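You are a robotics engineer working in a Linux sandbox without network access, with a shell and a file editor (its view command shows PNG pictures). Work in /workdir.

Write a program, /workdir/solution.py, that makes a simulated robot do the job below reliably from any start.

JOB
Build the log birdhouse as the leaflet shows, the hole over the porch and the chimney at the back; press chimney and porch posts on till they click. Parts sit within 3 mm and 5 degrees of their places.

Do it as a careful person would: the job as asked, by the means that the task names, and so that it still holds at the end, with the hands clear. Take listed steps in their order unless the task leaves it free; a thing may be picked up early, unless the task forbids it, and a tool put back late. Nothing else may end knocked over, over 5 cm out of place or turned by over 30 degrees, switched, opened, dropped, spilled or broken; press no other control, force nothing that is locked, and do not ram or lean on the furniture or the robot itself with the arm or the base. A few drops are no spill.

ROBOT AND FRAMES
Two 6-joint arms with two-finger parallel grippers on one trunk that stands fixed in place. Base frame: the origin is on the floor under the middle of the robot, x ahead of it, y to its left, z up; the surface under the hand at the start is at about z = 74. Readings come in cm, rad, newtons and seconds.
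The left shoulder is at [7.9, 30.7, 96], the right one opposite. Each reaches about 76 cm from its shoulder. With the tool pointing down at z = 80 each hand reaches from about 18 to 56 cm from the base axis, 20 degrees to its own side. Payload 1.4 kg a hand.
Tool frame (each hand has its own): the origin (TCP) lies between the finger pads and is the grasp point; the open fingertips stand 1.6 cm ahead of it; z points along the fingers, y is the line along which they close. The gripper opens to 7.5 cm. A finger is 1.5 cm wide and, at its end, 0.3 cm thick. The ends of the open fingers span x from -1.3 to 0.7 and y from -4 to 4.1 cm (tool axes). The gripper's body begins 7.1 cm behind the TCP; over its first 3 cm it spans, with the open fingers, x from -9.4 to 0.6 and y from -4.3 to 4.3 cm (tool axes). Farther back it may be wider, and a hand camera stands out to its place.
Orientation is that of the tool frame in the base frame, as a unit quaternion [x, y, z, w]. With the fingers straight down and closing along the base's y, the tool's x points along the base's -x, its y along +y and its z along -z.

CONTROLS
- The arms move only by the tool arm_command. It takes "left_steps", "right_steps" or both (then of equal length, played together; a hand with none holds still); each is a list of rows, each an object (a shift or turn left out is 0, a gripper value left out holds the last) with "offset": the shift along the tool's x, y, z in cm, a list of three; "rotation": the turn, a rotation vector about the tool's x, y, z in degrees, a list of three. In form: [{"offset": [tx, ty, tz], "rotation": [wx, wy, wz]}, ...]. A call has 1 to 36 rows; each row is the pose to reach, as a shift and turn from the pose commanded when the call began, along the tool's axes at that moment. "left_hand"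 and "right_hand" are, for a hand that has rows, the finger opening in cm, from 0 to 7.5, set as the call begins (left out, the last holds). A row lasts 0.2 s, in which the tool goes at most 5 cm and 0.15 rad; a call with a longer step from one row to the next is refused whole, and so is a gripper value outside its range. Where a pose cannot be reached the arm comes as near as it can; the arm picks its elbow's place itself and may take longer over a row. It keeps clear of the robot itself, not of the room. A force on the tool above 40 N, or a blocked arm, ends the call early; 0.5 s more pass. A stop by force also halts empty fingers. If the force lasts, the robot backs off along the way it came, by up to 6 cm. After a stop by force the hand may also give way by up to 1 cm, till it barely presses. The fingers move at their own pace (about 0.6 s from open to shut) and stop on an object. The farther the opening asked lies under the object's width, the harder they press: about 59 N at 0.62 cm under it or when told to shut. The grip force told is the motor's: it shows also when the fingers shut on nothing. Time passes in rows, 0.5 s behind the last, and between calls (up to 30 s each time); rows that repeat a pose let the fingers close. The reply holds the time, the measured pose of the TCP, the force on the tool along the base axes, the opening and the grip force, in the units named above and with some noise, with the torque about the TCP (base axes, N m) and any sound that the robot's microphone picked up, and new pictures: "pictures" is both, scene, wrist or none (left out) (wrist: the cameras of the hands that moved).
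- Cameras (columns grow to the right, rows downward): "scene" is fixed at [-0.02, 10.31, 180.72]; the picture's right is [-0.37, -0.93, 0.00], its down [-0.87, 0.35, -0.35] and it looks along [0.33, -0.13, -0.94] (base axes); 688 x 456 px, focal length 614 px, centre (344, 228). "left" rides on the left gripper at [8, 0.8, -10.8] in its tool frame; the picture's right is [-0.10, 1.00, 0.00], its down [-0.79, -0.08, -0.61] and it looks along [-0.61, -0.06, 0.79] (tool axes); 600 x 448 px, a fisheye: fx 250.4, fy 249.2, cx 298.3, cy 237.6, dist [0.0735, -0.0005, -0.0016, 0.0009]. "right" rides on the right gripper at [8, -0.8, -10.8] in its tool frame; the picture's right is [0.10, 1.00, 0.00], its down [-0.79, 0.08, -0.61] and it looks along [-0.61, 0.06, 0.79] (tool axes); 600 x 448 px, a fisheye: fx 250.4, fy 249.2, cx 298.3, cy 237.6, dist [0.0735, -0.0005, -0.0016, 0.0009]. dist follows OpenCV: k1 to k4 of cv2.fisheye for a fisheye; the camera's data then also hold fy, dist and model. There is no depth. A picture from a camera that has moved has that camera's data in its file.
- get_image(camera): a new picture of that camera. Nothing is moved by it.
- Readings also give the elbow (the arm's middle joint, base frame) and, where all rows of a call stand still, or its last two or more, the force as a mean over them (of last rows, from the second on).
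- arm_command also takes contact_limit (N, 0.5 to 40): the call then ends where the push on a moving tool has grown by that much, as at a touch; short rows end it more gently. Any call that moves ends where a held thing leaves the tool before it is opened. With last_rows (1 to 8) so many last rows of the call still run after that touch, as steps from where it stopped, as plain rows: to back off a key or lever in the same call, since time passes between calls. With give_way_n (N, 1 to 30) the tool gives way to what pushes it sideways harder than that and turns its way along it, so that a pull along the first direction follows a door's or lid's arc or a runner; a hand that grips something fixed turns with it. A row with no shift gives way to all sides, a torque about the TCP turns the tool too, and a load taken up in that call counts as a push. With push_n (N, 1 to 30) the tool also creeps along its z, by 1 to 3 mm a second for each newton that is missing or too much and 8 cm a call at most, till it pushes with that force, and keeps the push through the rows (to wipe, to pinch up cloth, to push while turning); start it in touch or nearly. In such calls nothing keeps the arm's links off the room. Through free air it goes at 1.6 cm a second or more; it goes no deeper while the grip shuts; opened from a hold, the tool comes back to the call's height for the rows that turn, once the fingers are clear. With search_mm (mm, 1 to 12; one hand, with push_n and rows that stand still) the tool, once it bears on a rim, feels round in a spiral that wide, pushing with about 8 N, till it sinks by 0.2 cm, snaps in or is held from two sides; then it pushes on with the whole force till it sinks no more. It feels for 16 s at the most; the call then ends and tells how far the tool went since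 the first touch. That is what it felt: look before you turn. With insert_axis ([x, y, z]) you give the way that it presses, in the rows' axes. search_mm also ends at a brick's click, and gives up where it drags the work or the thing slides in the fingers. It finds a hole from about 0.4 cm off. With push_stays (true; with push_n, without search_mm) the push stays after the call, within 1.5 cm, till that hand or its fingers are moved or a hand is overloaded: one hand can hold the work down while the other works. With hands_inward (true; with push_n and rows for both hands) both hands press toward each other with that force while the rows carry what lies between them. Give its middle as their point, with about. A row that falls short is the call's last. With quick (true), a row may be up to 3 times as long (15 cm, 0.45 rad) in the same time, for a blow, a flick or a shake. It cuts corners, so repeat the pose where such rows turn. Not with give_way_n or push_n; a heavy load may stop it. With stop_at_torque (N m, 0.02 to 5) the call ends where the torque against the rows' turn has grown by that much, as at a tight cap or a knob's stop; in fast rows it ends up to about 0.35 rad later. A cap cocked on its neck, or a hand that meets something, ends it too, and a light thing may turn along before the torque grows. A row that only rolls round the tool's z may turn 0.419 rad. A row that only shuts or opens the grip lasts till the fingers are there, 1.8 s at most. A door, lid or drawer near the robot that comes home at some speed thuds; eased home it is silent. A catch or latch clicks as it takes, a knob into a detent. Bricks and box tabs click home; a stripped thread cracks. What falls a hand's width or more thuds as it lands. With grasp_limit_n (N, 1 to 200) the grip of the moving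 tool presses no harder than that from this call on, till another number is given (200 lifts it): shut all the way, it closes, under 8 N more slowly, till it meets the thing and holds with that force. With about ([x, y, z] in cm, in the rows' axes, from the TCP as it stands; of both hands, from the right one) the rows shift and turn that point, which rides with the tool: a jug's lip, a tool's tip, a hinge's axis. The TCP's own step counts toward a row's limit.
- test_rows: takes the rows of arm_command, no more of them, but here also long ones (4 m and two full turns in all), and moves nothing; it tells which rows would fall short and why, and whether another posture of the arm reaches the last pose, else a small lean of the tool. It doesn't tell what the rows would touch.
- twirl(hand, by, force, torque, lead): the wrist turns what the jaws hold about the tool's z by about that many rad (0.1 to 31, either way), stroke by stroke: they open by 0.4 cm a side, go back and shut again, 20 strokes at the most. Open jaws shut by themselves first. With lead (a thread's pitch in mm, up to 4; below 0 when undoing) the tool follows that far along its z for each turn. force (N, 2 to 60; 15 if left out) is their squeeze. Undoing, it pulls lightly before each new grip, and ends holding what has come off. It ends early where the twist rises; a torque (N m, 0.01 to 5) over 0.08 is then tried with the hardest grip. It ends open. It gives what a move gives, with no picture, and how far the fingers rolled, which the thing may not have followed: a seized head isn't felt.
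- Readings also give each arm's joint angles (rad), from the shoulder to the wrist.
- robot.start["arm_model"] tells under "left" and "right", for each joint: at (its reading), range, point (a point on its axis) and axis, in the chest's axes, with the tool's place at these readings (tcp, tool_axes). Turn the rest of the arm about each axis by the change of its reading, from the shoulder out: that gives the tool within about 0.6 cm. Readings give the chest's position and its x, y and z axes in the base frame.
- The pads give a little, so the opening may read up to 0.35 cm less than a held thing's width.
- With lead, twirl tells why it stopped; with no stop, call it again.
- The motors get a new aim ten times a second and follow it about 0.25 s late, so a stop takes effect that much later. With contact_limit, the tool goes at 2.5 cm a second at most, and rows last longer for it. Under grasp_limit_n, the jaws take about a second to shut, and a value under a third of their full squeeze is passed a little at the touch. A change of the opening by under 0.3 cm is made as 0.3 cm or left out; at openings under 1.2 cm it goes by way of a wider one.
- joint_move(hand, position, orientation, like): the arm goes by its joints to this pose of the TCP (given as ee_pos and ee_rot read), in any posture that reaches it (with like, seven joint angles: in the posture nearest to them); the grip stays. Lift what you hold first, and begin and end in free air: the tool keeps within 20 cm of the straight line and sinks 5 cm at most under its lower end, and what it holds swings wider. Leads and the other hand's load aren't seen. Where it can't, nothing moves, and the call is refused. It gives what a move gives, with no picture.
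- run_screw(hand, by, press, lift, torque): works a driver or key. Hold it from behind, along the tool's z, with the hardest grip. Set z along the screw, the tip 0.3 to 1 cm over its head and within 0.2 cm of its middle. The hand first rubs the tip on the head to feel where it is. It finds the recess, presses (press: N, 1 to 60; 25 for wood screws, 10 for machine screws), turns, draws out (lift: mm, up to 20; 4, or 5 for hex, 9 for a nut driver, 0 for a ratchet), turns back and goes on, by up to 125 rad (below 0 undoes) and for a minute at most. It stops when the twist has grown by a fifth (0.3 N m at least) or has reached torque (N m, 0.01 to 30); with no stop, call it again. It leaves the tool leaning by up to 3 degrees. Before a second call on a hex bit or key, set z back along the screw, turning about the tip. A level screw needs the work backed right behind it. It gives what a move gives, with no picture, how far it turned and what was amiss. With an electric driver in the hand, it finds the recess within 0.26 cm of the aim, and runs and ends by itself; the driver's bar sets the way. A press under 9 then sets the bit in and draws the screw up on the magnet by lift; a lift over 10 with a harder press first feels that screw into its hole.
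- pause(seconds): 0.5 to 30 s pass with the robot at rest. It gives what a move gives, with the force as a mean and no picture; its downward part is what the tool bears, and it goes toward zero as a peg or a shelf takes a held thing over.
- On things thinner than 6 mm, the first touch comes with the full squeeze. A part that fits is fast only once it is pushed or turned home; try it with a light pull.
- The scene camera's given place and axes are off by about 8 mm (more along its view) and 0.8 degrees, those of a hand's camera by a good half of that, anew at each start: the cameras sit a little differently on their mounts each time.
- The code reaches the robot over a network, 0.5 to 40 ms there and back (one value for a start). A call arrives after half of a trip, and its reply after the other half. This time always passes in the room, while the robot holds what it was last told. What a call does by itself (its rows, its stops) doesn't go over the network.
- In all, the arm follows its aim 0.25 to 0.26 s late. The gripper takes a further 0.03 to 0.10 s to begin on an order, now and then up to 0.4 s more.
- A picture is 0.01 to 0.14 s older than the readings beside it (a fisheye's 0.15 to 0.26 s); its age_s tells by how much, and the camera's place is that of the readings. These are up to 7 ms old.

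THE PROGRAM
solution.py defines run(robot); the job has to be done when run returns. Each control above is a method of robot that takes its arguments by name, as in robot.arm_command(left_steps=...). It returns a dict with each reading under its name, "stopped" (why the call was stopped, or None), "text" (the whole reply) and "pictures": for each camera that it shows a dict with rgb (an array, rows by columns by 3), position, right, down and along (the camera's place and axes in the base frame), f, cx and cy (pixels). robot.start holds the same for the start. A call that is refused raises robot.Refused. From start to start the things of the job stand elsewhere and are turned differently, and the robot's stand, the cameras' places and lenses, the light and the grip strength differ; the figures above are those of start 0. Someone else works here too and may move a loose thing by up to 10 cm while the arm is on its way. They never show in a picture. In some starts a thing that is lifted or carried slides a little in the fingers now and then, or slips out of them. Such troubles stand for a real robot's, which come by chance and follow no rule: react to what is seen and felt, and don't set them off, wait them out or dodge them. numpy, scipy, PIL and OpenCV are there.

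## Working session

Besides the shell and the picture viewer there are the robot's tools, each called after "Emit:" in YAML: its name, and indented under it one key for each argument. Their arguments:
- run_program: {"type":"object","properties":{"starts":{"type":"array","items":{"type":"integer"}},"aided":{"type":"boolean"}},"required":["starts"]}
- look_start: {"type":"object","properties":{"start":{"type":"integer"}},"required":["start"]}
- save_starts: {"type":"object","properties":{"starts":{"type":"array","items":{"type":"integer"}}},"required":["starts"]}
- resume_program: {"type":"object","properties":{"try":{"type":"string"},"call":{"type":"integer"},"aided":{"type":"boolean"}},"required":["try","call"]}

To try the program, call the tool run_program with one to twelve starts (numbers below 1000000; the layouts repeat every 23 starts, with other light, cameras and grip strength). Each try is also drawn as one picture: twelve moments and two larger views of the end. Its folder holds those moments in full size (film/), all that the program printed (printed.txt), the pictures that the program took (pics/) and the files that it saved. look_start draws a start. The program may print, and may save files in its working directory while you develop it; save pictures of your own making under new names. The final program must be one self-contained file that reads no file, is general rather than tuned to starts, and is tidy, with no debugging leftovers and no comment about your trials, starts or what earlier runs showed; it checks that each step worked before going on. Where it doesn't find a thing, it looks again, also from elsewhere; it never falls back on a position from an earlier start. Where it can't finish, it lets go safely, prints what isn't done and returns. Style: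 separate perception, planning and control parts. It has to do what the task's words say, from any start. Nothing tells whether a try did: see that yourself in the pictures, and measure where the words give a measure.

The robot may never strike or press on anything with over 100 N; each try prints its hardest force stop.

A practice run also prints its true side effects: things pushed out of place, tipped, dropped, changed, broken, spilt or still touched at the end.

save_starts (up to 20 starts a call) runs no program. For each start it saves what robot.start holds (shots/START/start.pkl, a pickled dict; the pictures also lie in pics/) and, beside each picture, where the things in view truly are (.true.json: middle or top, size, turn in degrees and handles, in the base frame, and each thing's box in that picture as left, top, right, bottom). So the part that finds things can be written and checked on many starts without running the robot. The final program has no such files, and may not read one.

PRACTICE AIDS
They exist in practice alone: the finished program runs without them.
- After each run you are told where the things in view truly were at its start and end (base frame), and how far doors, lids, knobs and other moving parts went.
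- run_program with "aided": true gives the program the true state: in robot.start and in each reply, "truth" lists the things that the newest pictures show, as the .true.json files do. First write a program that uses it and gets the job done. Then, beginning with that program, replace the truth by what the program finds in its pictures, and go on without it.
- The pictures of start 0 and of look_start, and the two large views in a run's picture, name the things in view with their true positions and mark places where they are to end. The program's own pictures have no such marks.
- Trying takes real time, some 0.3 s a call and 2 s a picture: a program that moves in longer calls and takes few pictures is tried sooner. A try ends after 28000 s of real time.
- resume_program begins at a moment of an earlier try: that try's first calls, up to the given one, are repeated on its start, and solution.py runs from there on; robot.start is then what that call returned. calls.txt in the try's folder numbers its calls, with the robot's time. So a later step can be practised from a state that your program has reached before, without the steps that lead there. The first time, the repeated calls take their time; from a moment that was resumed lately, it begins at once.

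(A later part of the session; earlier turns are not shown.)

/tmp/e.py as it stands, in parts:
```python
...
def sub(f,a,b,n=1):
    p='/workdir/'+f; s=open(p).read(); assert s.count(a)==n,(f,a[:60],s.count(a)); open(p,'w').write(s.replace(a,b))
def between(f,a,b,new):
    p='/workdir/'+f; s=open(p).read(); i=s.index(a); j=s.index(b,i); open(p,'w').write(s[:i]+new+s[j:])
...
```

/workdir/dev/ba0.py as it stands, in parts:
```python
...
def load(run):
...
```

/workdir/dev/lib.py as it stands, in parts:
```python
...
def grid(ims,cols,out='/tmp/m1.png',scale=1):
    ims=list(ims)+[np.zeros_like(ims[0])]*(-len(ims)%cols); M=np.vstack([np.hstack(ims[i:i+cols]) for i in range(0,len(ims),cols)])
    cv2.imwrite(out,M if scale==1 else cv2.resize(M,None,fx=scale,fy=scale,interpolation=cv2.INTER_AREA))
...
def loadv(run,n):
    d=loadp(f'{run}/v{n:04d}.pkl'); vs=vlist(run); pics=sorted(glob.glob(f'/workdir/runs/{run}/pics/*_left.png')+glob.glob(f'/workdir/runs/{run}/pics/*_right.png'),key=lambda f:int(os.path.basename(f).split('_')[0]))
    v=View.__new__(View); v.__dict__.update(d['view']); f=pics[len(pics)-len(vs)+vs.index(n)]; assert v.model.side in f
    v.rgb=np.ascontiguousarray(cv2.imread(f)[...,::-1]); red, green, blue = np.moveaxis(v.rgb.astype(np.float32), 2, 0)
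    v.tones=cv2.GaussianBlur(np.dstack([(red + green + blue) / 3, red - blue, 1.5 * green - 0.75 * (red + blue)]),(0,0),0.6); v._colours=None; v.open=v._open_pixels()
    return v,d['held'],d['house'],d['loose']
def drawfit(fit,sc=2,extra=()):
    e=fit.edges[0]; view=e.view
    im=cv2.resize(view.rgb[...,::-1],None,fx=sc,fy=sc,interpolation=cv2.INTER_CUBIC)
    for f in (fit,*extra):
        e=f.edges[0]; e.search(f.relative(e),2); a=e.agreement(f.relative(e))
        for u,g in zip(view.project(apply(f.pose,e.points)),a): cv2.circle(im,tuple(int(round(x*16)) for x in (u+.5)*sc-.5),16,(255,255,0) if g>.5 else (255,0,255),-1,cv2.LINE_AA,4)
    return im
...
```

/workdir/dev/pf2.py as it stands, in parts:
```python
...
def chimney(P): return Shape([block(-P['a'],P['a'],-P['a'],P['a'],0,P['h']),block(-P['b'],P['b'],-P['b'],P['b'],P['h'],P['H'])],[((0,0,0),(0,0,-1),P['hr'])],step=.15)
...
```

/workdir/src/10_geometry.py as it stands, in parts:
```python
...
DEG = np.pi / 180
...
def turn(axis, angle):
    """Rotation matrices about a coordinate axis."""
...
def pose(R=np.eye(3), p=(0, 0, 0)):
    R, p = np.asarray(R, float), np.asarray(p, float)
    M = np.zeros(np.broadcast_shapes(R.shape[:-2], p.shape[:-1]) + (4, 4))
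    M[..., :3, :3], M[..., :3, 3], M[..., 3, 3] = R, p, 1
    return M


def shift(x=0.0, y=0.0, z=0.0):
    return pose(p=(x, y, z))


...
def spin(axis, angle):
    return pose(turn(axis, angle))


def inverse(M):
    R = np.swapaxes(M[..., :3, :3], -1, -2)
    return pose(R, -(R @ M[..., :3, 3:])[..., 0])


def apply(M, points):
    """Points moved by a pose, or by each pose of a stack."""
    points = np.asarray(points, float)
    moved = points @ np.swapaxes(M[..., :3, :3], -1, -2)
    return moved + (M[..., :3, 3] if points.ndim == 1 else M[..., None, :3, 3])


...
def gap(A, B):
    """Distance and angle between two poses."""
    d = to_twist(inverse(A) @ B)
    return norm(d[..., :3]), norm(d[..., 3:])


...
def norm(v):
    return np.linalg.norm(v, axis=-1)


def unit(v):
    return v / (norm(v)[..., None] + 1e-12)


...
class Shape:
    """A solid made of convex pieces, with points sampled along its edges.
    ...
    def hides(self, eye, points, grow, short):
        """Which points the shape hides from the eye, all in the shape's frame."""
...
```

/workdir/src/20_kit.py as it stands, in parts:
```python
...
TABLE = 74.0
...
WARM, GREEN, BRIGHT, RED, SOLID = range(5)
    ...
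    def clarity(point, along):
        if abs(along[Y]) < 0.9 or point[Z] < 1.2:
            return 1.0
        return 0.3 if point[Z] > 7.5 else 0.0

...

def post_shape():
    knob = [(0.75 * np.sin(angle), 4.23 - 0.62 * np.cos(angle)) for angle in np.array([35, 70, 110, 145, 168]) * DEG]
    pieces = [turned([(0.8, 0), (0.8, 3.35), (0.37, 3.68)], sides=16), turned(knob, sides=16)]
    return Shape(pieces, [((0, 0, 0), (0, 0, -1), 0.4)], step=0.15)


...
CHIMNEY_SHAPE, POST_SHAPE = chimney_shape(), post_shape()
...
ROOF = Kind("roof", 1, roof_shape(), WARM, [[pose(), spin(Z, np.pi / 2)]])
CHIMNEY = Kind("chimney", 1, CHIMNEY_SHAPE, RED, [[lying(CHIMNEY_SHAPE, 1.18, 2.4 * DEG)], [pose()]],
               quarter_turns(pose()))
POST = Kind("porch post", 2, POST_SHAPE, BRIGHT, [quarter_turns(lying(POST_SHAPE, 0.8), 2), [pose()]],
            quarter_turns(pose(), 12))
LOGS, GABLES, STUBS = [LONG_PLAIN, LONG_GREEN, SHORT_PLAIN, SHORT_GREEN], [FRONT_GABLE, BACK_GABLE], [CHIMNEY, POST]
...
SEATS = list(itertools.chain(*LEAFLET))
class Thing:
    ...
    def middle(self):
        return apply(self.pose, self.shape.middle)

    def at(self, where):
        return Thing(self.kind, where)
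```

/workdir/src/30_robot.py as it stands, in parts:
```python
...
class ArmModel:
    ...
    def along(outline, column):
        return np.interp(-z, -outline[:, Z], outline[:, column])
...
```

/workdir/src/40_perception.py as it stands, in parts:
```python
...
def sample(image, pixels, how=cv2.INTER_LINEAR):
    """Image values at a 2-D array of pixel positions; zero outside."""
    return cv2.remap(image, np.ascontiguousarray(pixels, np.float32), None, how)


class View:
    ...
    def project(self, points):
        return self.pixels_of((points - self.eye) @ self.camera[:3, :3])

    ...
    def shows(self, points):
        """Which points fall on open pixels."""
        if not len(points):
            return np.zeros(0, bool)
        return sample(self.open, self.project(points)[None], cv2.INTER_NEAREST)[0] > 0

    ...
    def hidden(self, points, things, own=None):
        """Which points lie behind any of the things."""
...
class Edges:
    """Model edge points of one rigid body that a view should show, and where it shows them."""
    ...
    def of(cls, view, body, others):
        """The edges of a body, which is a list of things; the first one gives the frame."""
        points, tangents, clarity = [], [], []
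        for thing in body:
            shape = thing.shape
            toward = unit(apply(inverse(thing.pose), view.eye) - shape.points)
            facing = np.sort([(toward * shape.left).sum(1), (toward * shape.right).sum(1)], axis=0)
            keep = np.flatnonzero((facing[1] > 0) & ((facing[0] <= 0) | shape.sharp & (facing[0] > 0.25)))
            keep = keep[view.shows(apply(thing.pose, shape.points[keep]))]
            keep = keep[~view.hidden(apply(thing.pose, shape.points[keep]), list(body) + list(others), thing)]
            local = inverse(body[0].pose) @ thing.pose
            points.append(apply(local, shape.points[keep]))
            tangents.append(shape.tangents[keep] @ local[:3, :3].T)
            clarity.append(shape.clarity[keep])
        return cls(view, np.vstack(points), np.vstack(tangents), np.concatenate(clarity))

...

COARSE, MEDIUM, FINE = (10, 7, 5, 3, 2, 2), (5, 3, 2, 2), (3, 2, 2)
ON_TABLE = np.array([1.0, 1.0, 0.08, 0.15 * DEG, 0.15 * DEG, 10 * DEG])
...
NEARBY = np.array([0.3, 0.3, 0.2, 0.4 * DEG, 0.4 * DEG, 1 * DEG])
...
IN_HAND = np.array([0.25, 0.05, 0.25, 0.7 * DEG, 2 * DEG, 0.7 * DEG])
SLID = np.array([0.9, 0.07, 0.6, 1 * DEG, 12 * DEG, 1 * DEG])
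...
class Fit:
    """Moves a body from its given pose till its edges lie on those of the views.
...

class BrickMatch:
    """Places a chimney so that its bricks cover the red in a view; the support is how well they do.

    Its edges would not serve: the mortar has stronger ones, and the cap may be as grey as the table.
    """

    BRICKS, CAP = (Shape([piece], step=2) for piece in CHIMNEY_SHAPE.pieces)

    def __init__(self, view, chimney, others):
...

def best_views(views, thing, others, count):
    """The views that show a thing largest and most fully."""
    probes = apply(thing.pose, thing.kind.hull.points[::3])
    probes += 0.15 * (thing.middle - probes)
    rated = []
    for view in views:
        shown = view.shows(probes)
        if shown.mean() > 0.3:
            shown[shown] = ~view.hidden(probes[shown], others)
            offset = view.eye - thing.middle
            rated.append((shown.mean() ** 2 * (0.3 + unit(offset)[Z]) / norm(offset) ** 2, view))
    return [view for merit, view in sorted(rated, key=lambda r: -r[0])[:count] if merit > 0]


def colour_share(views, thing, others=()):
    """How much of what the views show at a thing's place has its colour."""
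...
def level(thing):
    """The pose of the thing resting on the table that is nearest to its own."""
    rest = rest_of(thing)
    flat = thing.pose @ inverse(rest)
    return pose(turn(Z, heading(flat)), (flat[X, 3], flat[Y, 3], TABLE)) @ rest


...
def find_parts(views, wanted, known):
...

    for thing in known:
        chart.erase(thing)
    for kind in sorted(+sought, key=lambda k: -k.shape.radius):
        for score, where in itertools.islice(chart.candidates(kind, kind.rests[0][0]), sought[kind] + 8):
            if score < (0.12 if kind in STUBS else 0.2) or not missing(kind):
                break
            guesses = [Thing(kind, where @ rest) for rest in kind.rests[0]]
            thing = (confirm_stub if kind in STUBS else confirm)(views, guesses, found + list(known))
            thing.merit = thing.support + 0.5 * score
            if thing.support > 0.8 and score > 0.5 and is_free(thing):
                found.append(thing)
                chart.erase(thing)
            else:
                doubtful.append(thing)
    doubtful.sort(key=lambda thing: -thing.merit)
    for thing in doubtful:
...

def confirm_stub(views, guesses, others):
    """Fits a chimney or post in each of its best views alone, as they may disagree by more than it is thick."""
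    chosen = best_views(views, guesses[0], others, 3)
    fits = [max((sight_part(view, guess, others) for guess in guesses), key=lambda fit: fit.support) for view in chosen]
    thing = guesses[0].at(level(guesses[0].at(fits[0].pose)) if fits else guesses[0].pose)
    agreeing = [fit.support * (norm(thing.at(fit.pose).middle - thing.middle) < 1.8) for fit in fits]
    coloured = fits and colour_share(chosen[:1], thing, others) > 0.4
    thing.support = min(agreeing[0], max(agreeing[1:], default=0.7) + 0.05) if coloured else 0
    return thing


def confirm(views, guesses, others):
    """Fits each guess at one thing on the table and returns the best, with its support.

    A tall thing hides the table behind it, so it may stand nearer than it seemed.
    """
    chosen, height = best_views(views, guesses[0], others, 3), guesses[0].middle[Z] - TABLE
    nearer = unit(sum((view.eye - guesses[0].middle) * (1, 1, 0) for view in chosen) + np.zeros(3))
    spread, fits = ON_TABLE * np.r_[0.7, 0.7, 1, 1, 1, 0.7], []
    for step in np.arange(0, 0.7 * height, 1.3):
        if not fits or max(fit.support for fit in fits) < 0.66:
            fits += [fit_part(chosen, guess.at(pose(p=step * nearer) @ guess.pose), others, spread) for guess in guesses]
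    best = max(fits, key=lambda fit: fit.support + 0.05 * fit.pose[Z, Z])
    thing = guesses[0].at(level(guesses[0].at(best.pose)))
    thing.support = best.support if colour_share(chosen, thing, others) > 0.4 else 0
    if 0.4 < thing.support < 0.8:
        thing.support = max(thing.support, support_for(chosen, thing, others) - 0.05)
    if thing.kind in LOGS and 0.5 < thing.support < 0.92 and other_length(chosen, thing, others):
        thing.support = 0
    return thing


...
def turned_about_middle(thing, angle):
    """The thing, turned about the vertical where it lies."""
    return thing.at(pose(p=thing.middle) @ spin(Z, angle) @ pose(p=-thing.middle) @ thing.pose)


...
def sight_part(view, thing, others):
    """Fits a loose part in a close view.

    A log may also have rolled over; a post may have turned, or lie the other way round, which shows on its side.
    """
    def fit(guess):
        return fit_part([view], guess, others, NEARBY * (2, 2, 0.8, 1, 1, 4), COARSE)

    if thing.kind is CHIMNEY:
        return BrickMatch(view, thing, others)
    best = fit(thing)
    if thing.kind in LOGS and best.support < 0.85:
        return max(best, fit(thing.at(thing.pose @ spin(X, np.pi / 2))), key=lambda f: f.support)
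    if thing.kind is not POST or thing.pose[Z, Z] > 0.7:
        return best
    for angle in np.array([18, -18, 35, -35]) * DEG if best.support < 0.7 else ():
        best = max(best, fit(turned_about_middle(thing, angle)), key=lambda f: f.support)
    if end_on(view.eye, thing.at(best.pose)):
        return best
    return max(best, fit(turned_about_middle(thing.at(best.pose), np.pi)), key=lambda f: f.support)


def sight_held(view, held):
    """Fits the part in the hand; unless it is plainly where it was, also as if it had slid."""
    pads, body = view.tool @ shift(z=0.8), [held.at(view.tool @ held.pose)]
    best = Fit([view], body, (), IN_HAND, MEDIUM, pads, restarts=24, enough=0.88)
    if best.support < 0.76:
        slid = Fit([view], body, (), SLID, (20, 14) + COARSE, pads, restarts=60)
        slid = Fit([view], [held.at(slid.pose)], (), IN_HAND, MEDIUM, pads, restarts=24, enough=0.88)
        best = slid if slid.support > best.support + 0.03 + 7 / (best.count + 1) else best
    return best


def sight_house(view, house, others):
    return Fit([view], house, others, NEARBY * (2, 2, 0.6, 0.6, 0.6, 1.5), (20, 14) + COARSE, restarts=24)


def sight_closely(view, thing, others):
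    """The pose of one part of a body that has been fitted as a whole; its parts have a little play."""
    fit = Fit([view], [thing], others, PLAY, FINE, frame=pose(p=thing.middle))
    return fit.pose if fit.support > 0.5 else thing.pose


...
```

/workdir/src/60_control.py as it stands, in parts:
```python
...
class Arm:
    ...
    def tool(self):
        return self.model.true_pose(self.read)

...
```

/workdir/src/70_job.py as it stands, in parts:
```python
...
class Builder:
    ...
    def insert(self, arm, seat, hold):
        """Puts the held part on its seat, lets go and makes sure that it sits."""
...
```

View /tmp/m1.png

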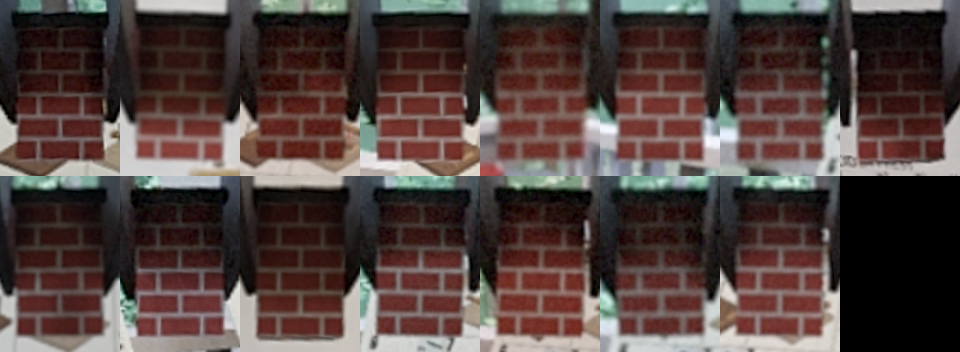

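```bash
cd /workdir; cat > /tmp/mortar.py <<'E'
from lib import *
class Mortar(Edges):
    H=3.28;W=1.105;Z0=0.0
    @classmethod
    def of(cls, view, body, others):
        row, lines = cls.H/6, []
        for face in range(4):
            flat = [((cls.W, y, cls.Z0+k * row), (0, 1, 0)) for k in range(1, 6) for y in np.arange(-0.8, 0.9, 0.2)]
            upright = [((cls.W, y*cls.W, cls.Z0+(k + part) * row), (0, 0, 1)) for k in range(6) for part in (0.35, 0.65)
                       for y in ((0,), (0.5, -0.5))[(k + face) % 2]]
            turn_ = turn(Z, face * np.pi / 2)
            if unit(apply(inverse(body[0].pose), view.eye) - cls.W*turn_[:, X]) @ turn_[:, X] > 0.35:
                lines += list(np.array(flat + upright) @ turn_.T)
        lines = np.array(lines).reshape(-1, 2, 3)
        return cls(view, lines[:, 0], 0.2 * lines[:, 1])
    def _slopes(self, pixels, along, offsets):
        def pale(across):
            lines = pixels[:, None] + (offsets[1:-1, None] + across) * self.normals[:, None]
            return sum(sample(self.view.tones, lines + side * along[:, None], cv2.INTER_CUBIC) for side in (-1, 0, 1)) @ (1, -0.3, 0)
        return np.maximum(pale(0) - np.maximum(pale(-2.5), pale(2.5))*0 - (pale(-2.5)+pale(2.5))/2, 0)
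def mfit(view,held,spread=np.array([0.5, 0.1, 0.5, 2 * DEG, 10 * DEG, 3 * DEG])):
    pads=view.tool@shift(z=0.8)
    fits=[Fit([view],[held.at(view.tool@held.pose@spin(Z,q))],(),spread,(4,3,2,2,2),pads,restarts=12,enough=.9,finder=Mortar) for q in (0,np.pi/2)]
    return max(fits,key=lambda f:f.support)
E
cat > /tmp/t.py <<'E'
import sys; sys.path.insert(0,'/tmp')
from mortar import *
rows=pickle.load(open('/tmp/pegs.pkl','rb'))
ray=unit(np.array([-8,0,11.6]))
for r in rows:
    if not r['fresh'] or 'first' not in r or r['seat']!=17: continue
    out=[]; seat=SEATS[17]
    for i,n in enumerate(r['views'][:9]):
        v,h,house,loose=loadv(r['run'],n)
        if i==0: h0=h.pose; cur=h.at(h.pose)
        f=mfit(v,cur); M=inverse(v.tool)@f.pose; cur.pose=M
        piv=np.degrees(Rotation.from_matrix(M[:3,:3]@h0[:3,:3].T).apply(h0[:3,2])@ray-h0[:3,2]@ray)
        out.append('%s%.2f/%.0f(%.0f)'%('*' if n==r['first'] else '',(M[:3,3]-h0[:3,3])@ray,piv,f.support*100))
    print(r['run'][1:],'OK ' if r['probes']==1 and not r.get('fail') else 'bad',' '.join(out))
E
./py /tmp/t.py
```

```text
23_start2 OK  -0.31/1(95) -0.32/0(93) *-0.32/0(91)
23_start3 OK  -0.12/-2(95) -0.11/-3(95) *-0.13/-3(95)
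23_start4 OK  -0.43/0(95) -0.47/0(95) *-0.47/0(94)
23_start6 bad -0.44/0(95) -0.45/-0(95) *-0.42/-1(95) -0.46/-1(95) -0.43/-1(95) -0.45/-1(95)
24_start10 OK  -0.46/-1(95) -0.49/-1(95) *-0.47/0(95)
24_start11 OK  -0.40/0(95) -0.44/0(95) *-0.45/-0(95)
24_start5 bad -0.45/1(95) -0.47/-0(94) *-0.46/-0(94) -0.52/-0(95) -0.47/-0(95) -0.46/-1(93) -0.46/-0(95) -0.47/-0(95) -0.49/-1(95)
26_start0 bad -0.07/-3(92) -0.03/-4(91) *-0.00/-4(93) -0.03/-5(89) -0.01/-5(89) 0.01/-5(90)
26_start12 bad -0.59/1(95) -0.65/0(95) *-0.61/-0(95) -0.61/-0(95) -0.59/0(95) -0.62/0(95) -0.59/0(95) -0.61/1(95) -0.60/0(95)
26_start13 bad -0.58/-1(95) -0.61/-1(95) *-0.77/0(95) -0.74/0(95) -0.80/1(95) -0.85/3(95) -0.86/3(95) -0.91/3(95) -0.99/6(95)
26_start15 bad -0.40/-5(95) -0.40/-5(95) *-0.43/-5(95) -0.45/-5(95) -0.45/-5(95) -0.45/-5(95) -0.42/-5(95)
26_start16 OK  -0.61/0(95) -0.61/-0(95) *-0.60/-0(95)
26_start4 OK  -0.62/1(95) -0.68/0(95) *-0.68/1(93)
26_start5 OK  -0.45/0(95) -0.52/1(95) *-0.51/1(92)
26_start9 OK  -0.48/1(95) -0.50/1(95) *-0.48/1(95)
```

```bash
cd /workdir; cat > /tmp/t.py <<'E'
import sys; sys.path.insert(0,'/tmp')
from mortar import *
import re
rows=pickle.load(open('/tmp/pegs.pkl','rb'))
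seat=SEATS[17]; pl=inverse(seat.bearer.pose)@seat.pose
for r in rows:
    if 'first' not in r or r['seat']!=17: continue
    L=[l for l in open(f"/workdir/runs/{r['run']}/log.txt") if l.startswith('[') and r['views'][0]<=int(l[1:].split()[0])<=r['views'][-1]]
    th={int(l[1:].split()[0]):float(l.split('misfit [')[1].split(']')[0].split()[1]) for l in L if 'misfit' in l}
    out=[];cur=None
    for i,n in enumerate(r['views'][:15]):
        v,h,house,loose=loadv(r['run'],n)
        if h is None: continue
        cur=cur or h.at(h.pose)
        f=mfit(v,cur); cur.pose=inverse(v.tool)@f.pose; part=cur.at(f.pose)
        fit=sight_house(v,house,loose+[part]); hs=[t.at(fit.pose@inverse(house[0].pose)@t.pose) for t in house]
        b=hs.pop(next(i for i,t in enumerate(hs) if t.kind is ROOF)); bp=sight_closely(v,b,hs+[part])
        ray=unit((v.tool[:3,:3]@np.array([-8,0,11.6]))*(1,1,0)); d=f.pose[:3,3]-(bp@pl)[:3,3]
        if n in th: out.append('[%s %.2f %.2f h%.2f]'%('ON ' if th[n]<.86 else 'off',d@ray,d@np.cross(ray,(0,0,1)),d[2]))
        elif i+1<len(r['views']) and r['views'][i+1] in th: out.append('%.2f'%(d@ray))
    print(r['run'][1:],' '.join(out))
E
./py /tmp/t.py
```

```text
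23_start1 -0.37 [ON  -0.67 0.01 h0.46]
23_start2 -0.44 [ON  -0.02 -0.01 h0.79]
23_start3 -0.47 [ON  -0.60 -0.03 h0.50]
23_start4 -0.47 [ON  -0.66 0.08 h0.30]
23_start6 -0.55 [off 0.83 -0.03 h1.42] -0.84 [ON  -0.74 -0.03 h0.69]
24_start10 -0.67 [ON  0.03 0.16 h0.31]
24_start11 -0.55 [ON  -0.72 0.01 h0.49]
24_start5 -0.59 [off 0.12 -0.03 h1.42] -1.02 [off 0.68 -0.02 h1.28] -0.28 [ON  -0.07 0.11 h0.29]
26_start0 -0.37 [off -0.28 -0.04 h1.22] -0.52 [ON  -0.45 -0.03 h0.47]
26_start12 -0.50 [off 0.54 -0.02 h1.39] -0.63 [off -0.02 -0.03 h1.36] -0.22 [off 1.12 -0.06 h1.38] -1.03 [off 0.09 -0.24 h1.34]
26_start13 -0.49 [off -0.31 0.05 h1.17] -0.85 [off -0.36 0.23 h1.42] 0.21 [off 0.61 0.12 h1.30] -1.10 [off -0.93 0.12 h1.65] -1.43
26_start15 -0.30 [off 0.04 -0.09 h1.36] -0.74 [ON  -0.45 0.03 h0.62]
26_start16 -0.38 [ON  -0.67 0.03 h0.49]
26_start4 -0.52 [ON  -0.70 0.04 h0.43]
26_start5 -0.48 [ON  -0.69 0.06 h0.32]
26_start9 -0.62 [ON  -0.67 0.03 h0.39]
```

```bash
cd /workdir; cat > /tmp/t.py <<'E'
import sys; sys.path.insert(0,'/tmp')
from mortar import *
rows=pickle.load(open('/tmp/pegs.pkl','rb')); ims=[]
for run,idx in (('023_start2',(1,2)),('026_start12',(1,2))):
    r=next(r for r in rows if r['run']==run and r['seat']==17)
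    for i in idx:
        v,h,house,loose=loadv(run,r['views'][i]); part=h.at(v.tool@h.pose)
        fit=sight_house(v,house,loose+[part]); print(fit.support,fit.count)
        ims.append(drawfit(fit,1))
grid(ims,2)
E
./py /tmp/t.py
```

```text
0.81272638733603 224
0.6170559973895817 231
0.8292300291426662 210
0.6501135721619022 212
```

View /tmp/m1.png

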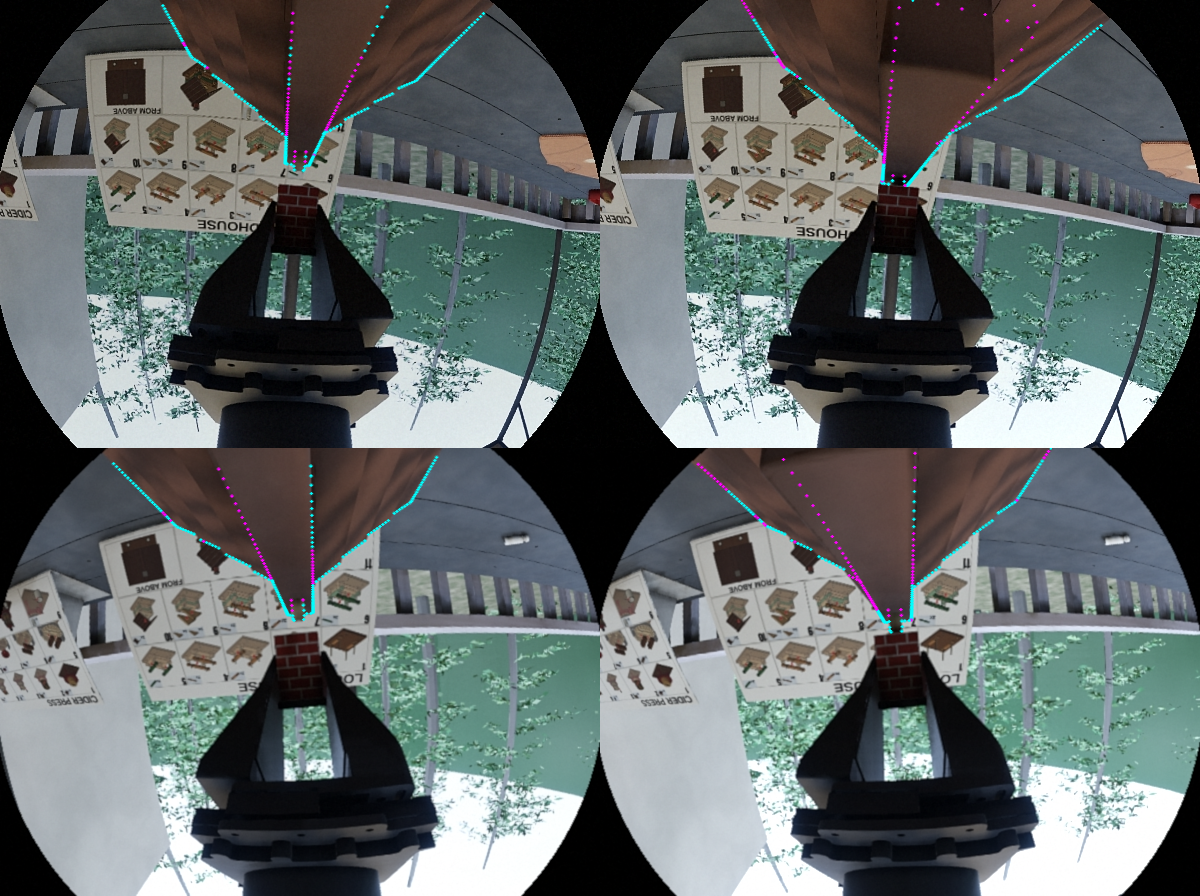

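```bash
cd /workdir; cat > /tmp/t.py <<'E'
import sys; sys.path.insert(0,'/tmp')
from mortar import *
import re
NEAR=float(sys.argv[1])
class Far(Edges):
    @classmethod
    def of(cls,view,body,others):
        e=Edges.of(view,body,others); k=norm(apply(body[0].pose,e.points)-view.eye)>NEAR
        return Edges(view,e.points[k],e.tangents[k],e.clarity[k])
rows=pickle.load(open('/tmp/pegs.pkl','rb'))
seat=SEATS[17]; pl=inverse(seat.bearer.pose)@seat.pose
for r in rows:
    if 'first' not in r or r['seat']!=17: continue
    L=[l for l in open(f"/workdir/runs/{r['run']}/log.txt") if l.startswith('[') and r['views'][0]<=int(l[1:].split()[0])<=r['views'][-1]]
    th={int(l[1:].split()[0]):float(l.split('misfit [')[1].split(']')[0].split()[1]) for l in L if 'misfit' in l}
    out=[];cur=None
    for i,n in enumerate(r['views'][:15]):
        v,h,house,loose=loadv(r['run'],n)
        if h is None: continue
        cur=cur or h.at(h.pose)
        f=mfit(v,cur); cur.pose=inverse(v.tool)@f.pose; part=cur.at(f.pose)
        if not(n in th or i+1<len(r['views']) and r['views'][i+1] in th): continue
        fit=Fit([v], house, loose+[part], NEARBY * (2, 2, 1, 1, 1, 1.5), (20, 14) + COARSE, restarts=24,enough=.95,finder=Far)
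        hs=[t.at(fit.pose@inverse(house[0].pose)@t.pose) for t in house]
        b=hs.pop(next(i for i,t in enumerate(hs) if t.kind is ROOF)); bp=b.pose
        ray=unit((v.tool[:3,:3]@np.array([-8,0,11.6]))*(1,1,0)); d=f.pose[:3,3]-(bp@pl)[:3,3]
        if n in th: out.append('[%s %.2f %.2f h%.2f s%.0f]'%('ON ' if th[n]<.86 else 'off',d@ray,d@np.cross(ray,(0,0,1)),d[2],100*fit.support))
        else: out.append('%.2f s%.0f'%(d@ray,100*fit.support))
    print(r['run'][1:],' '.join(out))
E
./py /tmp/t.py 9
```

```text
23_start1 -0.37 s83 [ON  -0.50 0.01 h0.45 s87]
23_start2 -0.43 s86 [ON  0.15 -0.03 h0.74 s82]
23_start3 -0.48 s64 [ON  -0.61 -0.04 h0.50 s72]
23_start4 -0.48 s83 [ON  -0.56 0.08 h0.29 s95]
23_start6 -0.48 s89 [off 0.74 -0.02 h1.42 s65] -0.77 s90 [ON  -0.53 -0.04 h0.68 s88]
24_start10 -0.69 s80 [ON  -0.05 0.14 h0.30 s73]
24_start11 -0.56 s82 [ON  -0.54 0.01 h0.48 s88]
24_start5 -0.60 s77 [off 0.51 -0.20 h1.35 s60] -1.03 s77 [off 0.54 0.00 h1.31 s42] -0.27 s76 [ON  -0.12 0.10 h0.29 s82]
26_start0 -0.37 s73 [off -0.28 -0.03 h1.22 s81] -0.52 s76 [ON  -0.45 -0.03 h0.48 s78]
26_start12 -0.47 s87 [off 0.46 -0.00 h1.40 s71] -0.62 s84 [off 0.03 -0.02 h1.34 s72] -0.21 s85 [off 1.07 -0.06 h1.38 s65] -1.03 s88 [off 0.01 -0.20 h1.35 s66]
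26_start13 -0.51 s80 [off -0.34 0.04 h1.18 s82] -0.87 s83 [off -0.38 0.22 h1.42 s86] 0.20 s78 [off 0.60 0.12 h1.31 s80] -1.11 s83 [off -0.95 0.12 h1.65 s87] -1.44 s86
26_start15 -0.30 s75 [off 0.04 -0.09 h1.36 s77] -0.74 s75 [ON  -0.46 0.03 h0.62 s74]
26_start16 -0.38 s83 [ON  -0.40 -0.00 h0.47 s90]
26_start4 -0.53 s86 [ON  -0.51 0.02 h0.42 s88]
26_start5 -0.49 s74 [ON  -0.63 0.05 h0.31 s88]
26_start9 -0.63 s79 [ON  -0.46 0.03 h0.37 s86]
```

```bash
cd /workdir; cat /tmp/e.py; rm -rf /tmp/src_v5; cp -r src /tmp/src_v5; cat > /tmp/p.py <<'E'
from e import *
sub(P,'''            keep = keep[view.shows(apply(thing.pose, shape.points[keep]))]
''','''            keep = keep[view.shows(apply(thing.pose, shape.points[keep]))]
            keep = keep[norm(apply(thing.pose, shape.points[keep]) - view.eye) > 8]
''')
sub(P,'''COARSE, MEDIUM, FINE =''','''class Mortar(Edges):
    """The pale joints between a chimney's bricks, which show its distance and tilt better than its outline does."""

    @classmethod
    def of(cls, view, body, others):
        eye = apply(inverse(body[0].pose), view.eye)
        faces = [face for face in turn(Z, np.arange(4) * np.pi / 2) if unit(eye - BRICK_FACE * face[:, X]) @ face[:, X] > 0.35]
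        lines = np.array([MORTAR_LINES @ face.T for face in faces]).reshape(-1, 2, 3)
        lines = lines[view.shows(apply(body[0].pose, lines[:, 0]))]
        return cls(view, lines[:, 0], lines[:, 1])

    def _slopes(self, pixels, along, offsets):
        def paleness(across):
            lines = pixels[:, None] + (offsets[1:-1, None] + across) * self.normals[:, None]
            return sum(sample(self.view.tones, lines + side * along[:, None], cv2.INTER_CUBIC)
                       for side in (-1, 0, 1)) @ (1, -0.3, 0)

        return np.maximum(paleness(0) - (paleness(-2.5) + paleness(2.5)) / 2, 0)


COARSE, MEDIUM, FINE =''')
between(P,'class BrickMatch:','def best_views(','''class RedPatch:
    """The brick red that one view shows about a chimney's place, on a level grid through its middle."""

    BRICKS, CAP = (Shape([piece], step=2) for piece in CHIMNEY_SHAPE.pieces)

    def __init__(self, view, chimney, others):
        offsets = np.array(list(itertools.product(np.arange(-6.5, 6.6, 0.2), repeat=2)))
        cells = chimney.middle + np.insert(offsets[norm(offsets) < 6.5], Z, 0, axis=1)
        cells = cells[view.shows(cells)]
        self.eye, self.cells = view.eye, cells[~view.hidden(cells + 0.3 * (cells - view.eye), others)]
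        self.red = sample(view.colours, view.project(self.cells)[None])[0, :, RED] if len(self.cells) else np.zeros(0)
        self.shows_bricks = self.red.sum() > 30

    def _covered(self, where):
        eye, beyond = (apply(inverse(where), p) for p in (self.eye, self.cells + 0.5 * (self.cells - self.eye)))
        covered = self.BRICKS.hides(eye, beyond, 0, 0)
        if eye[Z] > self.CAP.low[Z]:
            covered[covered] = ~self.CAP.hides(eye, beyond[covered], 0, 0)
        return covered

    def match(self, where):
        """Shifts a chimney onto the red; returns how well its bricks then cover that, and its pose."""
        covered = self._covered(where)
        for _ in range(2):
            if self.shows_bricks and covered.any():
                where = pose(p=np.average(self.cells, 0, self.red) - self.cells[covered].mean(0)) @ where
                covered = self._covered(where)
        return (self.red[covered].sum() + 8) / (np.maximum(self.red, covered).sum() + 8), where


class BrickMatch:
    """Places a chimney on the table so that its bricks cover the red in the views, most exactly in the first.

    Its edges would not serve: the mortar has stronger ones, and the cap may be as grey as the table.
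    One view alone may not tell where the cap is.
    """

    def __init__(self, views, chimney, others):
        self.patches = sorted((RedPatch(view, chimney, others) for view in views), key=lambda p: not p.shows_bricks)
        self.count, self.support, self.pose = sum(len(p.cells) for p in self.patches) // 20, 0.0, chimney.pose
        if not any(patch.shows_bricks for patch in self.patches):
            return
        flat = pose(p=np.r_[chimney.middle[:2], TABLE])
        starts = [flat @ spin(Z, yaw * DEG) @ rests[0] for rests, span in zip(CHIMNEY.rests, (360, 90))
                  for yaw in range(0, span, 15)]

        def merit(result):
            return result[0] + 0.015 * result[1][:3, Z] @ chimney.pose[:3, Z]

        best = max(map(self._match, starts), key=merit)
        for step in np.array([7, 4, 2]) * DEG:
            turned_a_bit = (turned_about_middle(chimney.at(best[1]), side * step).pose for side in (1, 0, -1))
            best = max(map(self._match, turned_a_bit), key=merit)
        self.support = best[0]
        self.pose = min(best[1] @ CHIMNEY.symmetries, key=lambda where: gap(where, chimney.pose)[1])

    def _match(self, start):
        cover, where = self.patches[0].match(start)
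        further = [patch.match(where) for patch in self.patches[1:]]
        return np.mean([cover] + [share - 0.06 * max(gap(where, there)[0] - 0.7, 0) for share, there in further]), where


''')
sub(P,'return BrickMatch(view, thing, others)','return BrickMatch([view], thing, others)')
between(P,'def confirm_stub(','def confirm(','''def confirm_chimney(views, guesses, others):
    fit = BrickMatch(best_views(views, guesses[0], others, 3), guesses[0], others)
    thing = guesses[0].at(fit.pose)
    thing.support = fit.support
    return thing


def confirm_post(views, guesses, others):
    """Fits a post in each of its best views alone, as they may disagree by more than it is thick."""
    chosen = best_views(views, guesses[0], others, 3)
    fits = [max((sight_part(view, guess, others) for guess in guesses), key=lambda fit: fit.support) for view in chosen]
    thing = guesses[0].at(level(guesses[0].at(fits[0].pose)) if fits else guesses[0].pose)
    agreeing = [fit.support * (norm(thing.at(fit.pose).middle - thing.middle) < 1.8) for fit in fits]
    coloured = fits and colour_share(chosen[:1], thing, others) > 0.4
    thing.support = min(agreeing[0], max(agreeing[1:], default=0.7) + 0.05) if coloured else 0
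    return thing


''')
sub(P,"thing = (confirm_stub if kind in STUBS else confirm)(views, guesses, found + list(known))",
"thing = {CHIMNEY: confirm_chimney, POST: confirm_post}.get(kind, confirm)(views, guesses, found + list(known))")
sub(P,'''        best = slid if slid.support > best.support + 0.03 + 7 / (best.count + 1) else best
    return best
''','''        best = slid if slid.support > best.support + 0.03 + 7 / (best.count + 1) else best
    if held.kind is CHIMNEY:
        fits = [Fit([view], [held.at(start)], (), SLID * (0.6, 1.4, 0.8, 2, 0.8, 3), (4,) + FINE, pads, restarts=12,
                    enough=0.7, finder=Mortar) for start in (best.pose, body[0].pose)]
        return max((fit for fit in fits if fit.support > 0.55), key=lambda fit: fit.support, default=best)
    return best
''')
sub(K,'''def post_shape():''','''BRICK_FACE, BRICK_ROW = 1.145, 0.566
MORTAR_LINES = np.array(  # points on the chimney's +x face, each with a stretch of its joint
    [((BRICK_FACE, y, row * BRICK_ROW), (0, 0.2, 0)) for row in range(1, 6) for y in np.linspace(-0.8, 0.8, 9)]
    + [((BRICK_FACE, side * BRICK_FACE / 2, (row + share) * BRICK_ROW), (0, 0, 0.2))
       for row in range(6) for side in (-1, 0, 1) for share in (0.35, 0.65)])


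def post_shape():''')
E
python3 /tmp/p.py; cat > /tmp/t.py <<'E'
from lib import *
rows=pickle.load(open('/tmp/pegs.pkl','rb'))
seat=SEATS[17]; pl=inverse(seat.bearer.pose)@seat.pose; on=[]
for r in rows:
    if 'first' not in r or r['seat']!=17: continue
    L=[l for l in open(f"/workdir/runs/{r['run']}/log.txt") if l.startswith('[') and r['views'][0]<=int(l[1:].split()[0])<=r['views'][-1]]
    th={int(l[1:].split()[0]):float(l.split('misfit [')[1].split(']')[0].split()[1]) for l in L if 'misfit' in l}
    out=[];cur=None
    for i,n in enumerate(r['views']):
        v,h,house,loose=loadv(r['run'],n)
        if h is None: continue
        if cur is None: h0=h.pose
        cur=cur or h.at(h.pose)
        f=sight_held(v,cur); cur.pose=inverse(v.tool)@f.pose; part=cur.at(f.pose)
        if not(n in th or i==0): continue
        ray=unit((v.tool[:3,:3]@np.array([-8,0,11.6]))*(1,1,0))
        if i==0:
            o=Fit([v],[part],(),IN_HAND*(.01,1,.01,.01,.01,.01)+1e-3,FINE,pose(p=part.middle)) 
            o=Fit([v],[part],(),np.array([.001,.001,.3,1e-4,1e-4,1e-4]),FINE,pose(p=part.middle))
            out.append('pick %.2f dz %.2f s%.0f'%((f.pose-v.tool@h0)[:3,3]@ray,(o.pose-f.pose)[2,3],100*f.support)); continue
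        fit=sight_house(v,house,loose+[part])
        hs=[t.at(fit.pose@inverse(house[0].pose)@t.pose) for t in house]
        b=hs.pop(next(i for i,t in enumerate(hs) if t.kind is ROOF)); bp=b.pose
        d=f.pose[:3,3]-(bp@pl)[:3,3]
        out.append('[%s %.2f %.2f h%.2f p%.0f s%.0f]'%('ON ' if th[n]<.86 else 'off',d@ray,d@np.cross(ray,(0,0,1)),d[2],np.degrees(f.pose[:3,2]@ray),100*f.support))
    print(r['run'][1:],' '.join(out))
E
./py /tmp/t.py
```

```text
import sys
def sub(f,a,b,n=1):
    p='/workdir/'+f; s=open(p).read(); assert s.count(a)==n,(f,a[:60],s.count(a)); open(p,'w').write(s.replace(a,b))
def between(f,a,b,new):
    p='/workdir/'+f; s=open(p).read(); i=s.index(a); j=s.index(b,i); open(p,'w').write(s[:i]+new+s[j:])
G,K,R,P,L,C,J,H=['src/10_geometry.py','src/20_kit.py','src/30_robot.py','src/40_perception.py','src/50_planning.py','src/60_control.py','src/70_job.py','dev/hooks.py']
23_start1 pick 0.16 dz 0.05 s74 [ON  0.05 -0.02 h0.39 p-1 s74]
23_start2 pick 0.17 dz 0.06 s74 [ON  0.47 -0.02 h0.74 p-1 s73]
23_start3 pick 0.35 dz 0.05 s75 [ON  -0.09 -0.02 h0.47 p-2 s74]
23_start4 pick 0.03 dz 0.03 s74 [ON  -0.06 0.05 h0.22 p0 s76]
23_start6 pick 0.03 dz 0.06 s73 [off 1.33 -0.04 h1.38 p-3 s73] [ON  0.00 -0.04 h0.62 p-1 s73]
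24_start10 pick 0.02 dz 0.05 s76 [ON  0.54 0.05 h0.24 p2 s75]
24_start11 pick 0.06 dz 0.06 s74 [ON  -0.03 -0.01 h0.42 p-0 s74]
24_start5 pick 0.02 dz 0.06 s77 [off 1.13 -0.23 h1.26 p-2 s75] [off 1.22 -0.04 h1.21 p-3 s74] [ON  0.44 0.07 h0.20 p-1 s78]
26_start0 pick 0.29 dz -0.06 s71 [off 0.17 0.00 h1.24 p-5 s72] [ON  0.05 0.04 h0.53 p-7 s71]
26_start12 pick -0.15 dz 0.02 s74 [off 1.02 0.02 h1.33 p-2 s74] [off 0.48 -0.00 h1.30 p-1 s74] [off 1.61 -0.02 h1.32 p-1 s74] [off 0.59 -0.21 h1.27 p-1 s74] [ON  -0.05 -0.09 h0.29 p2 s74]
26_start13 pick -0.12 dz 0.04 s76 [off 0.20 0.06 h1.11 p-1 s75] [off 0.15 0.24 h1.39 p-0 s75] [off 1.11 0.14 h1.27 p4 s77] [off -0.42 0.13 h1.64 p9 s76] [off -0.93 0.05 h1.72 p20 s76] [ON  -1.79 -0.05 h0.14 p23 s77]
26_start15 pick -0.04 dz 0.06 s74 [off 0.53 -0.08 h1.38 p-7 s74] [ON  0.01 0.04 h0.64 p-7 s74]
26_start16 pick -0.16 dz 0.02 s75 [ON  0.14 -0.02 h0.41 p-1 s75]
26_start4 pick -0.16 dz 0.03 s74 [ON  0.07 -0.00 h0.35 p1 s73]
26_start5 pick 0.01 dz 0.04 s75 [ON  -0.11 0.02 h0.24 p1 s74]
26_start9 pick -0.01 dz 0.04 s74 [ON  0.05 0.00 h0.30 p1 s74]
```

```bash
cd /workdir; ls; wc -l src/*.py; cat build; ls runs | tail -30
```

```text
build
dev
pics
py
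runs
shots
show
solution.py
src
start0
   244 src/10_geometry.py
   180 src/20_kit.py
   189 src/30_robot.py
   916 src/40_perception.py
   571 src/50_planning.py
   155 src/60_control.py
   550 src/70_job.py
  2805 total
#!/bin/bash
cd /workdir
cat src/[0-9]*.py > solution.py
if [ "$1" = dev ]; then
  if [ -n "$2" ] && [ "$2" != - ]; then echo "RESUME='/workdir/runs/$2'" >> solution.py; else echo "RESUME=None" >> solution.py; fi
  cat dev/hooks.py >> solution.py
  [ -n "$3" ] && cat dev/$3.py >> solution.py
fi
./py -c "import ast;ast.parse(open('/workdir/solution.py').read())" && wc -l solution.py
020_start1
021_start1
022_start1
023_start1
023_start2
023_start3
023_start4
023_start5
023_start6
024_start0
024_start10
024_start11
024_start13
024_start15
024_start16
024_start5
024_start7
024_start8
024_start9
025_start7
026_start0
026_start12
026_start13
026_start15
026_start16
026_start4
026_start5
026_start7
026_start8
026_start9
```

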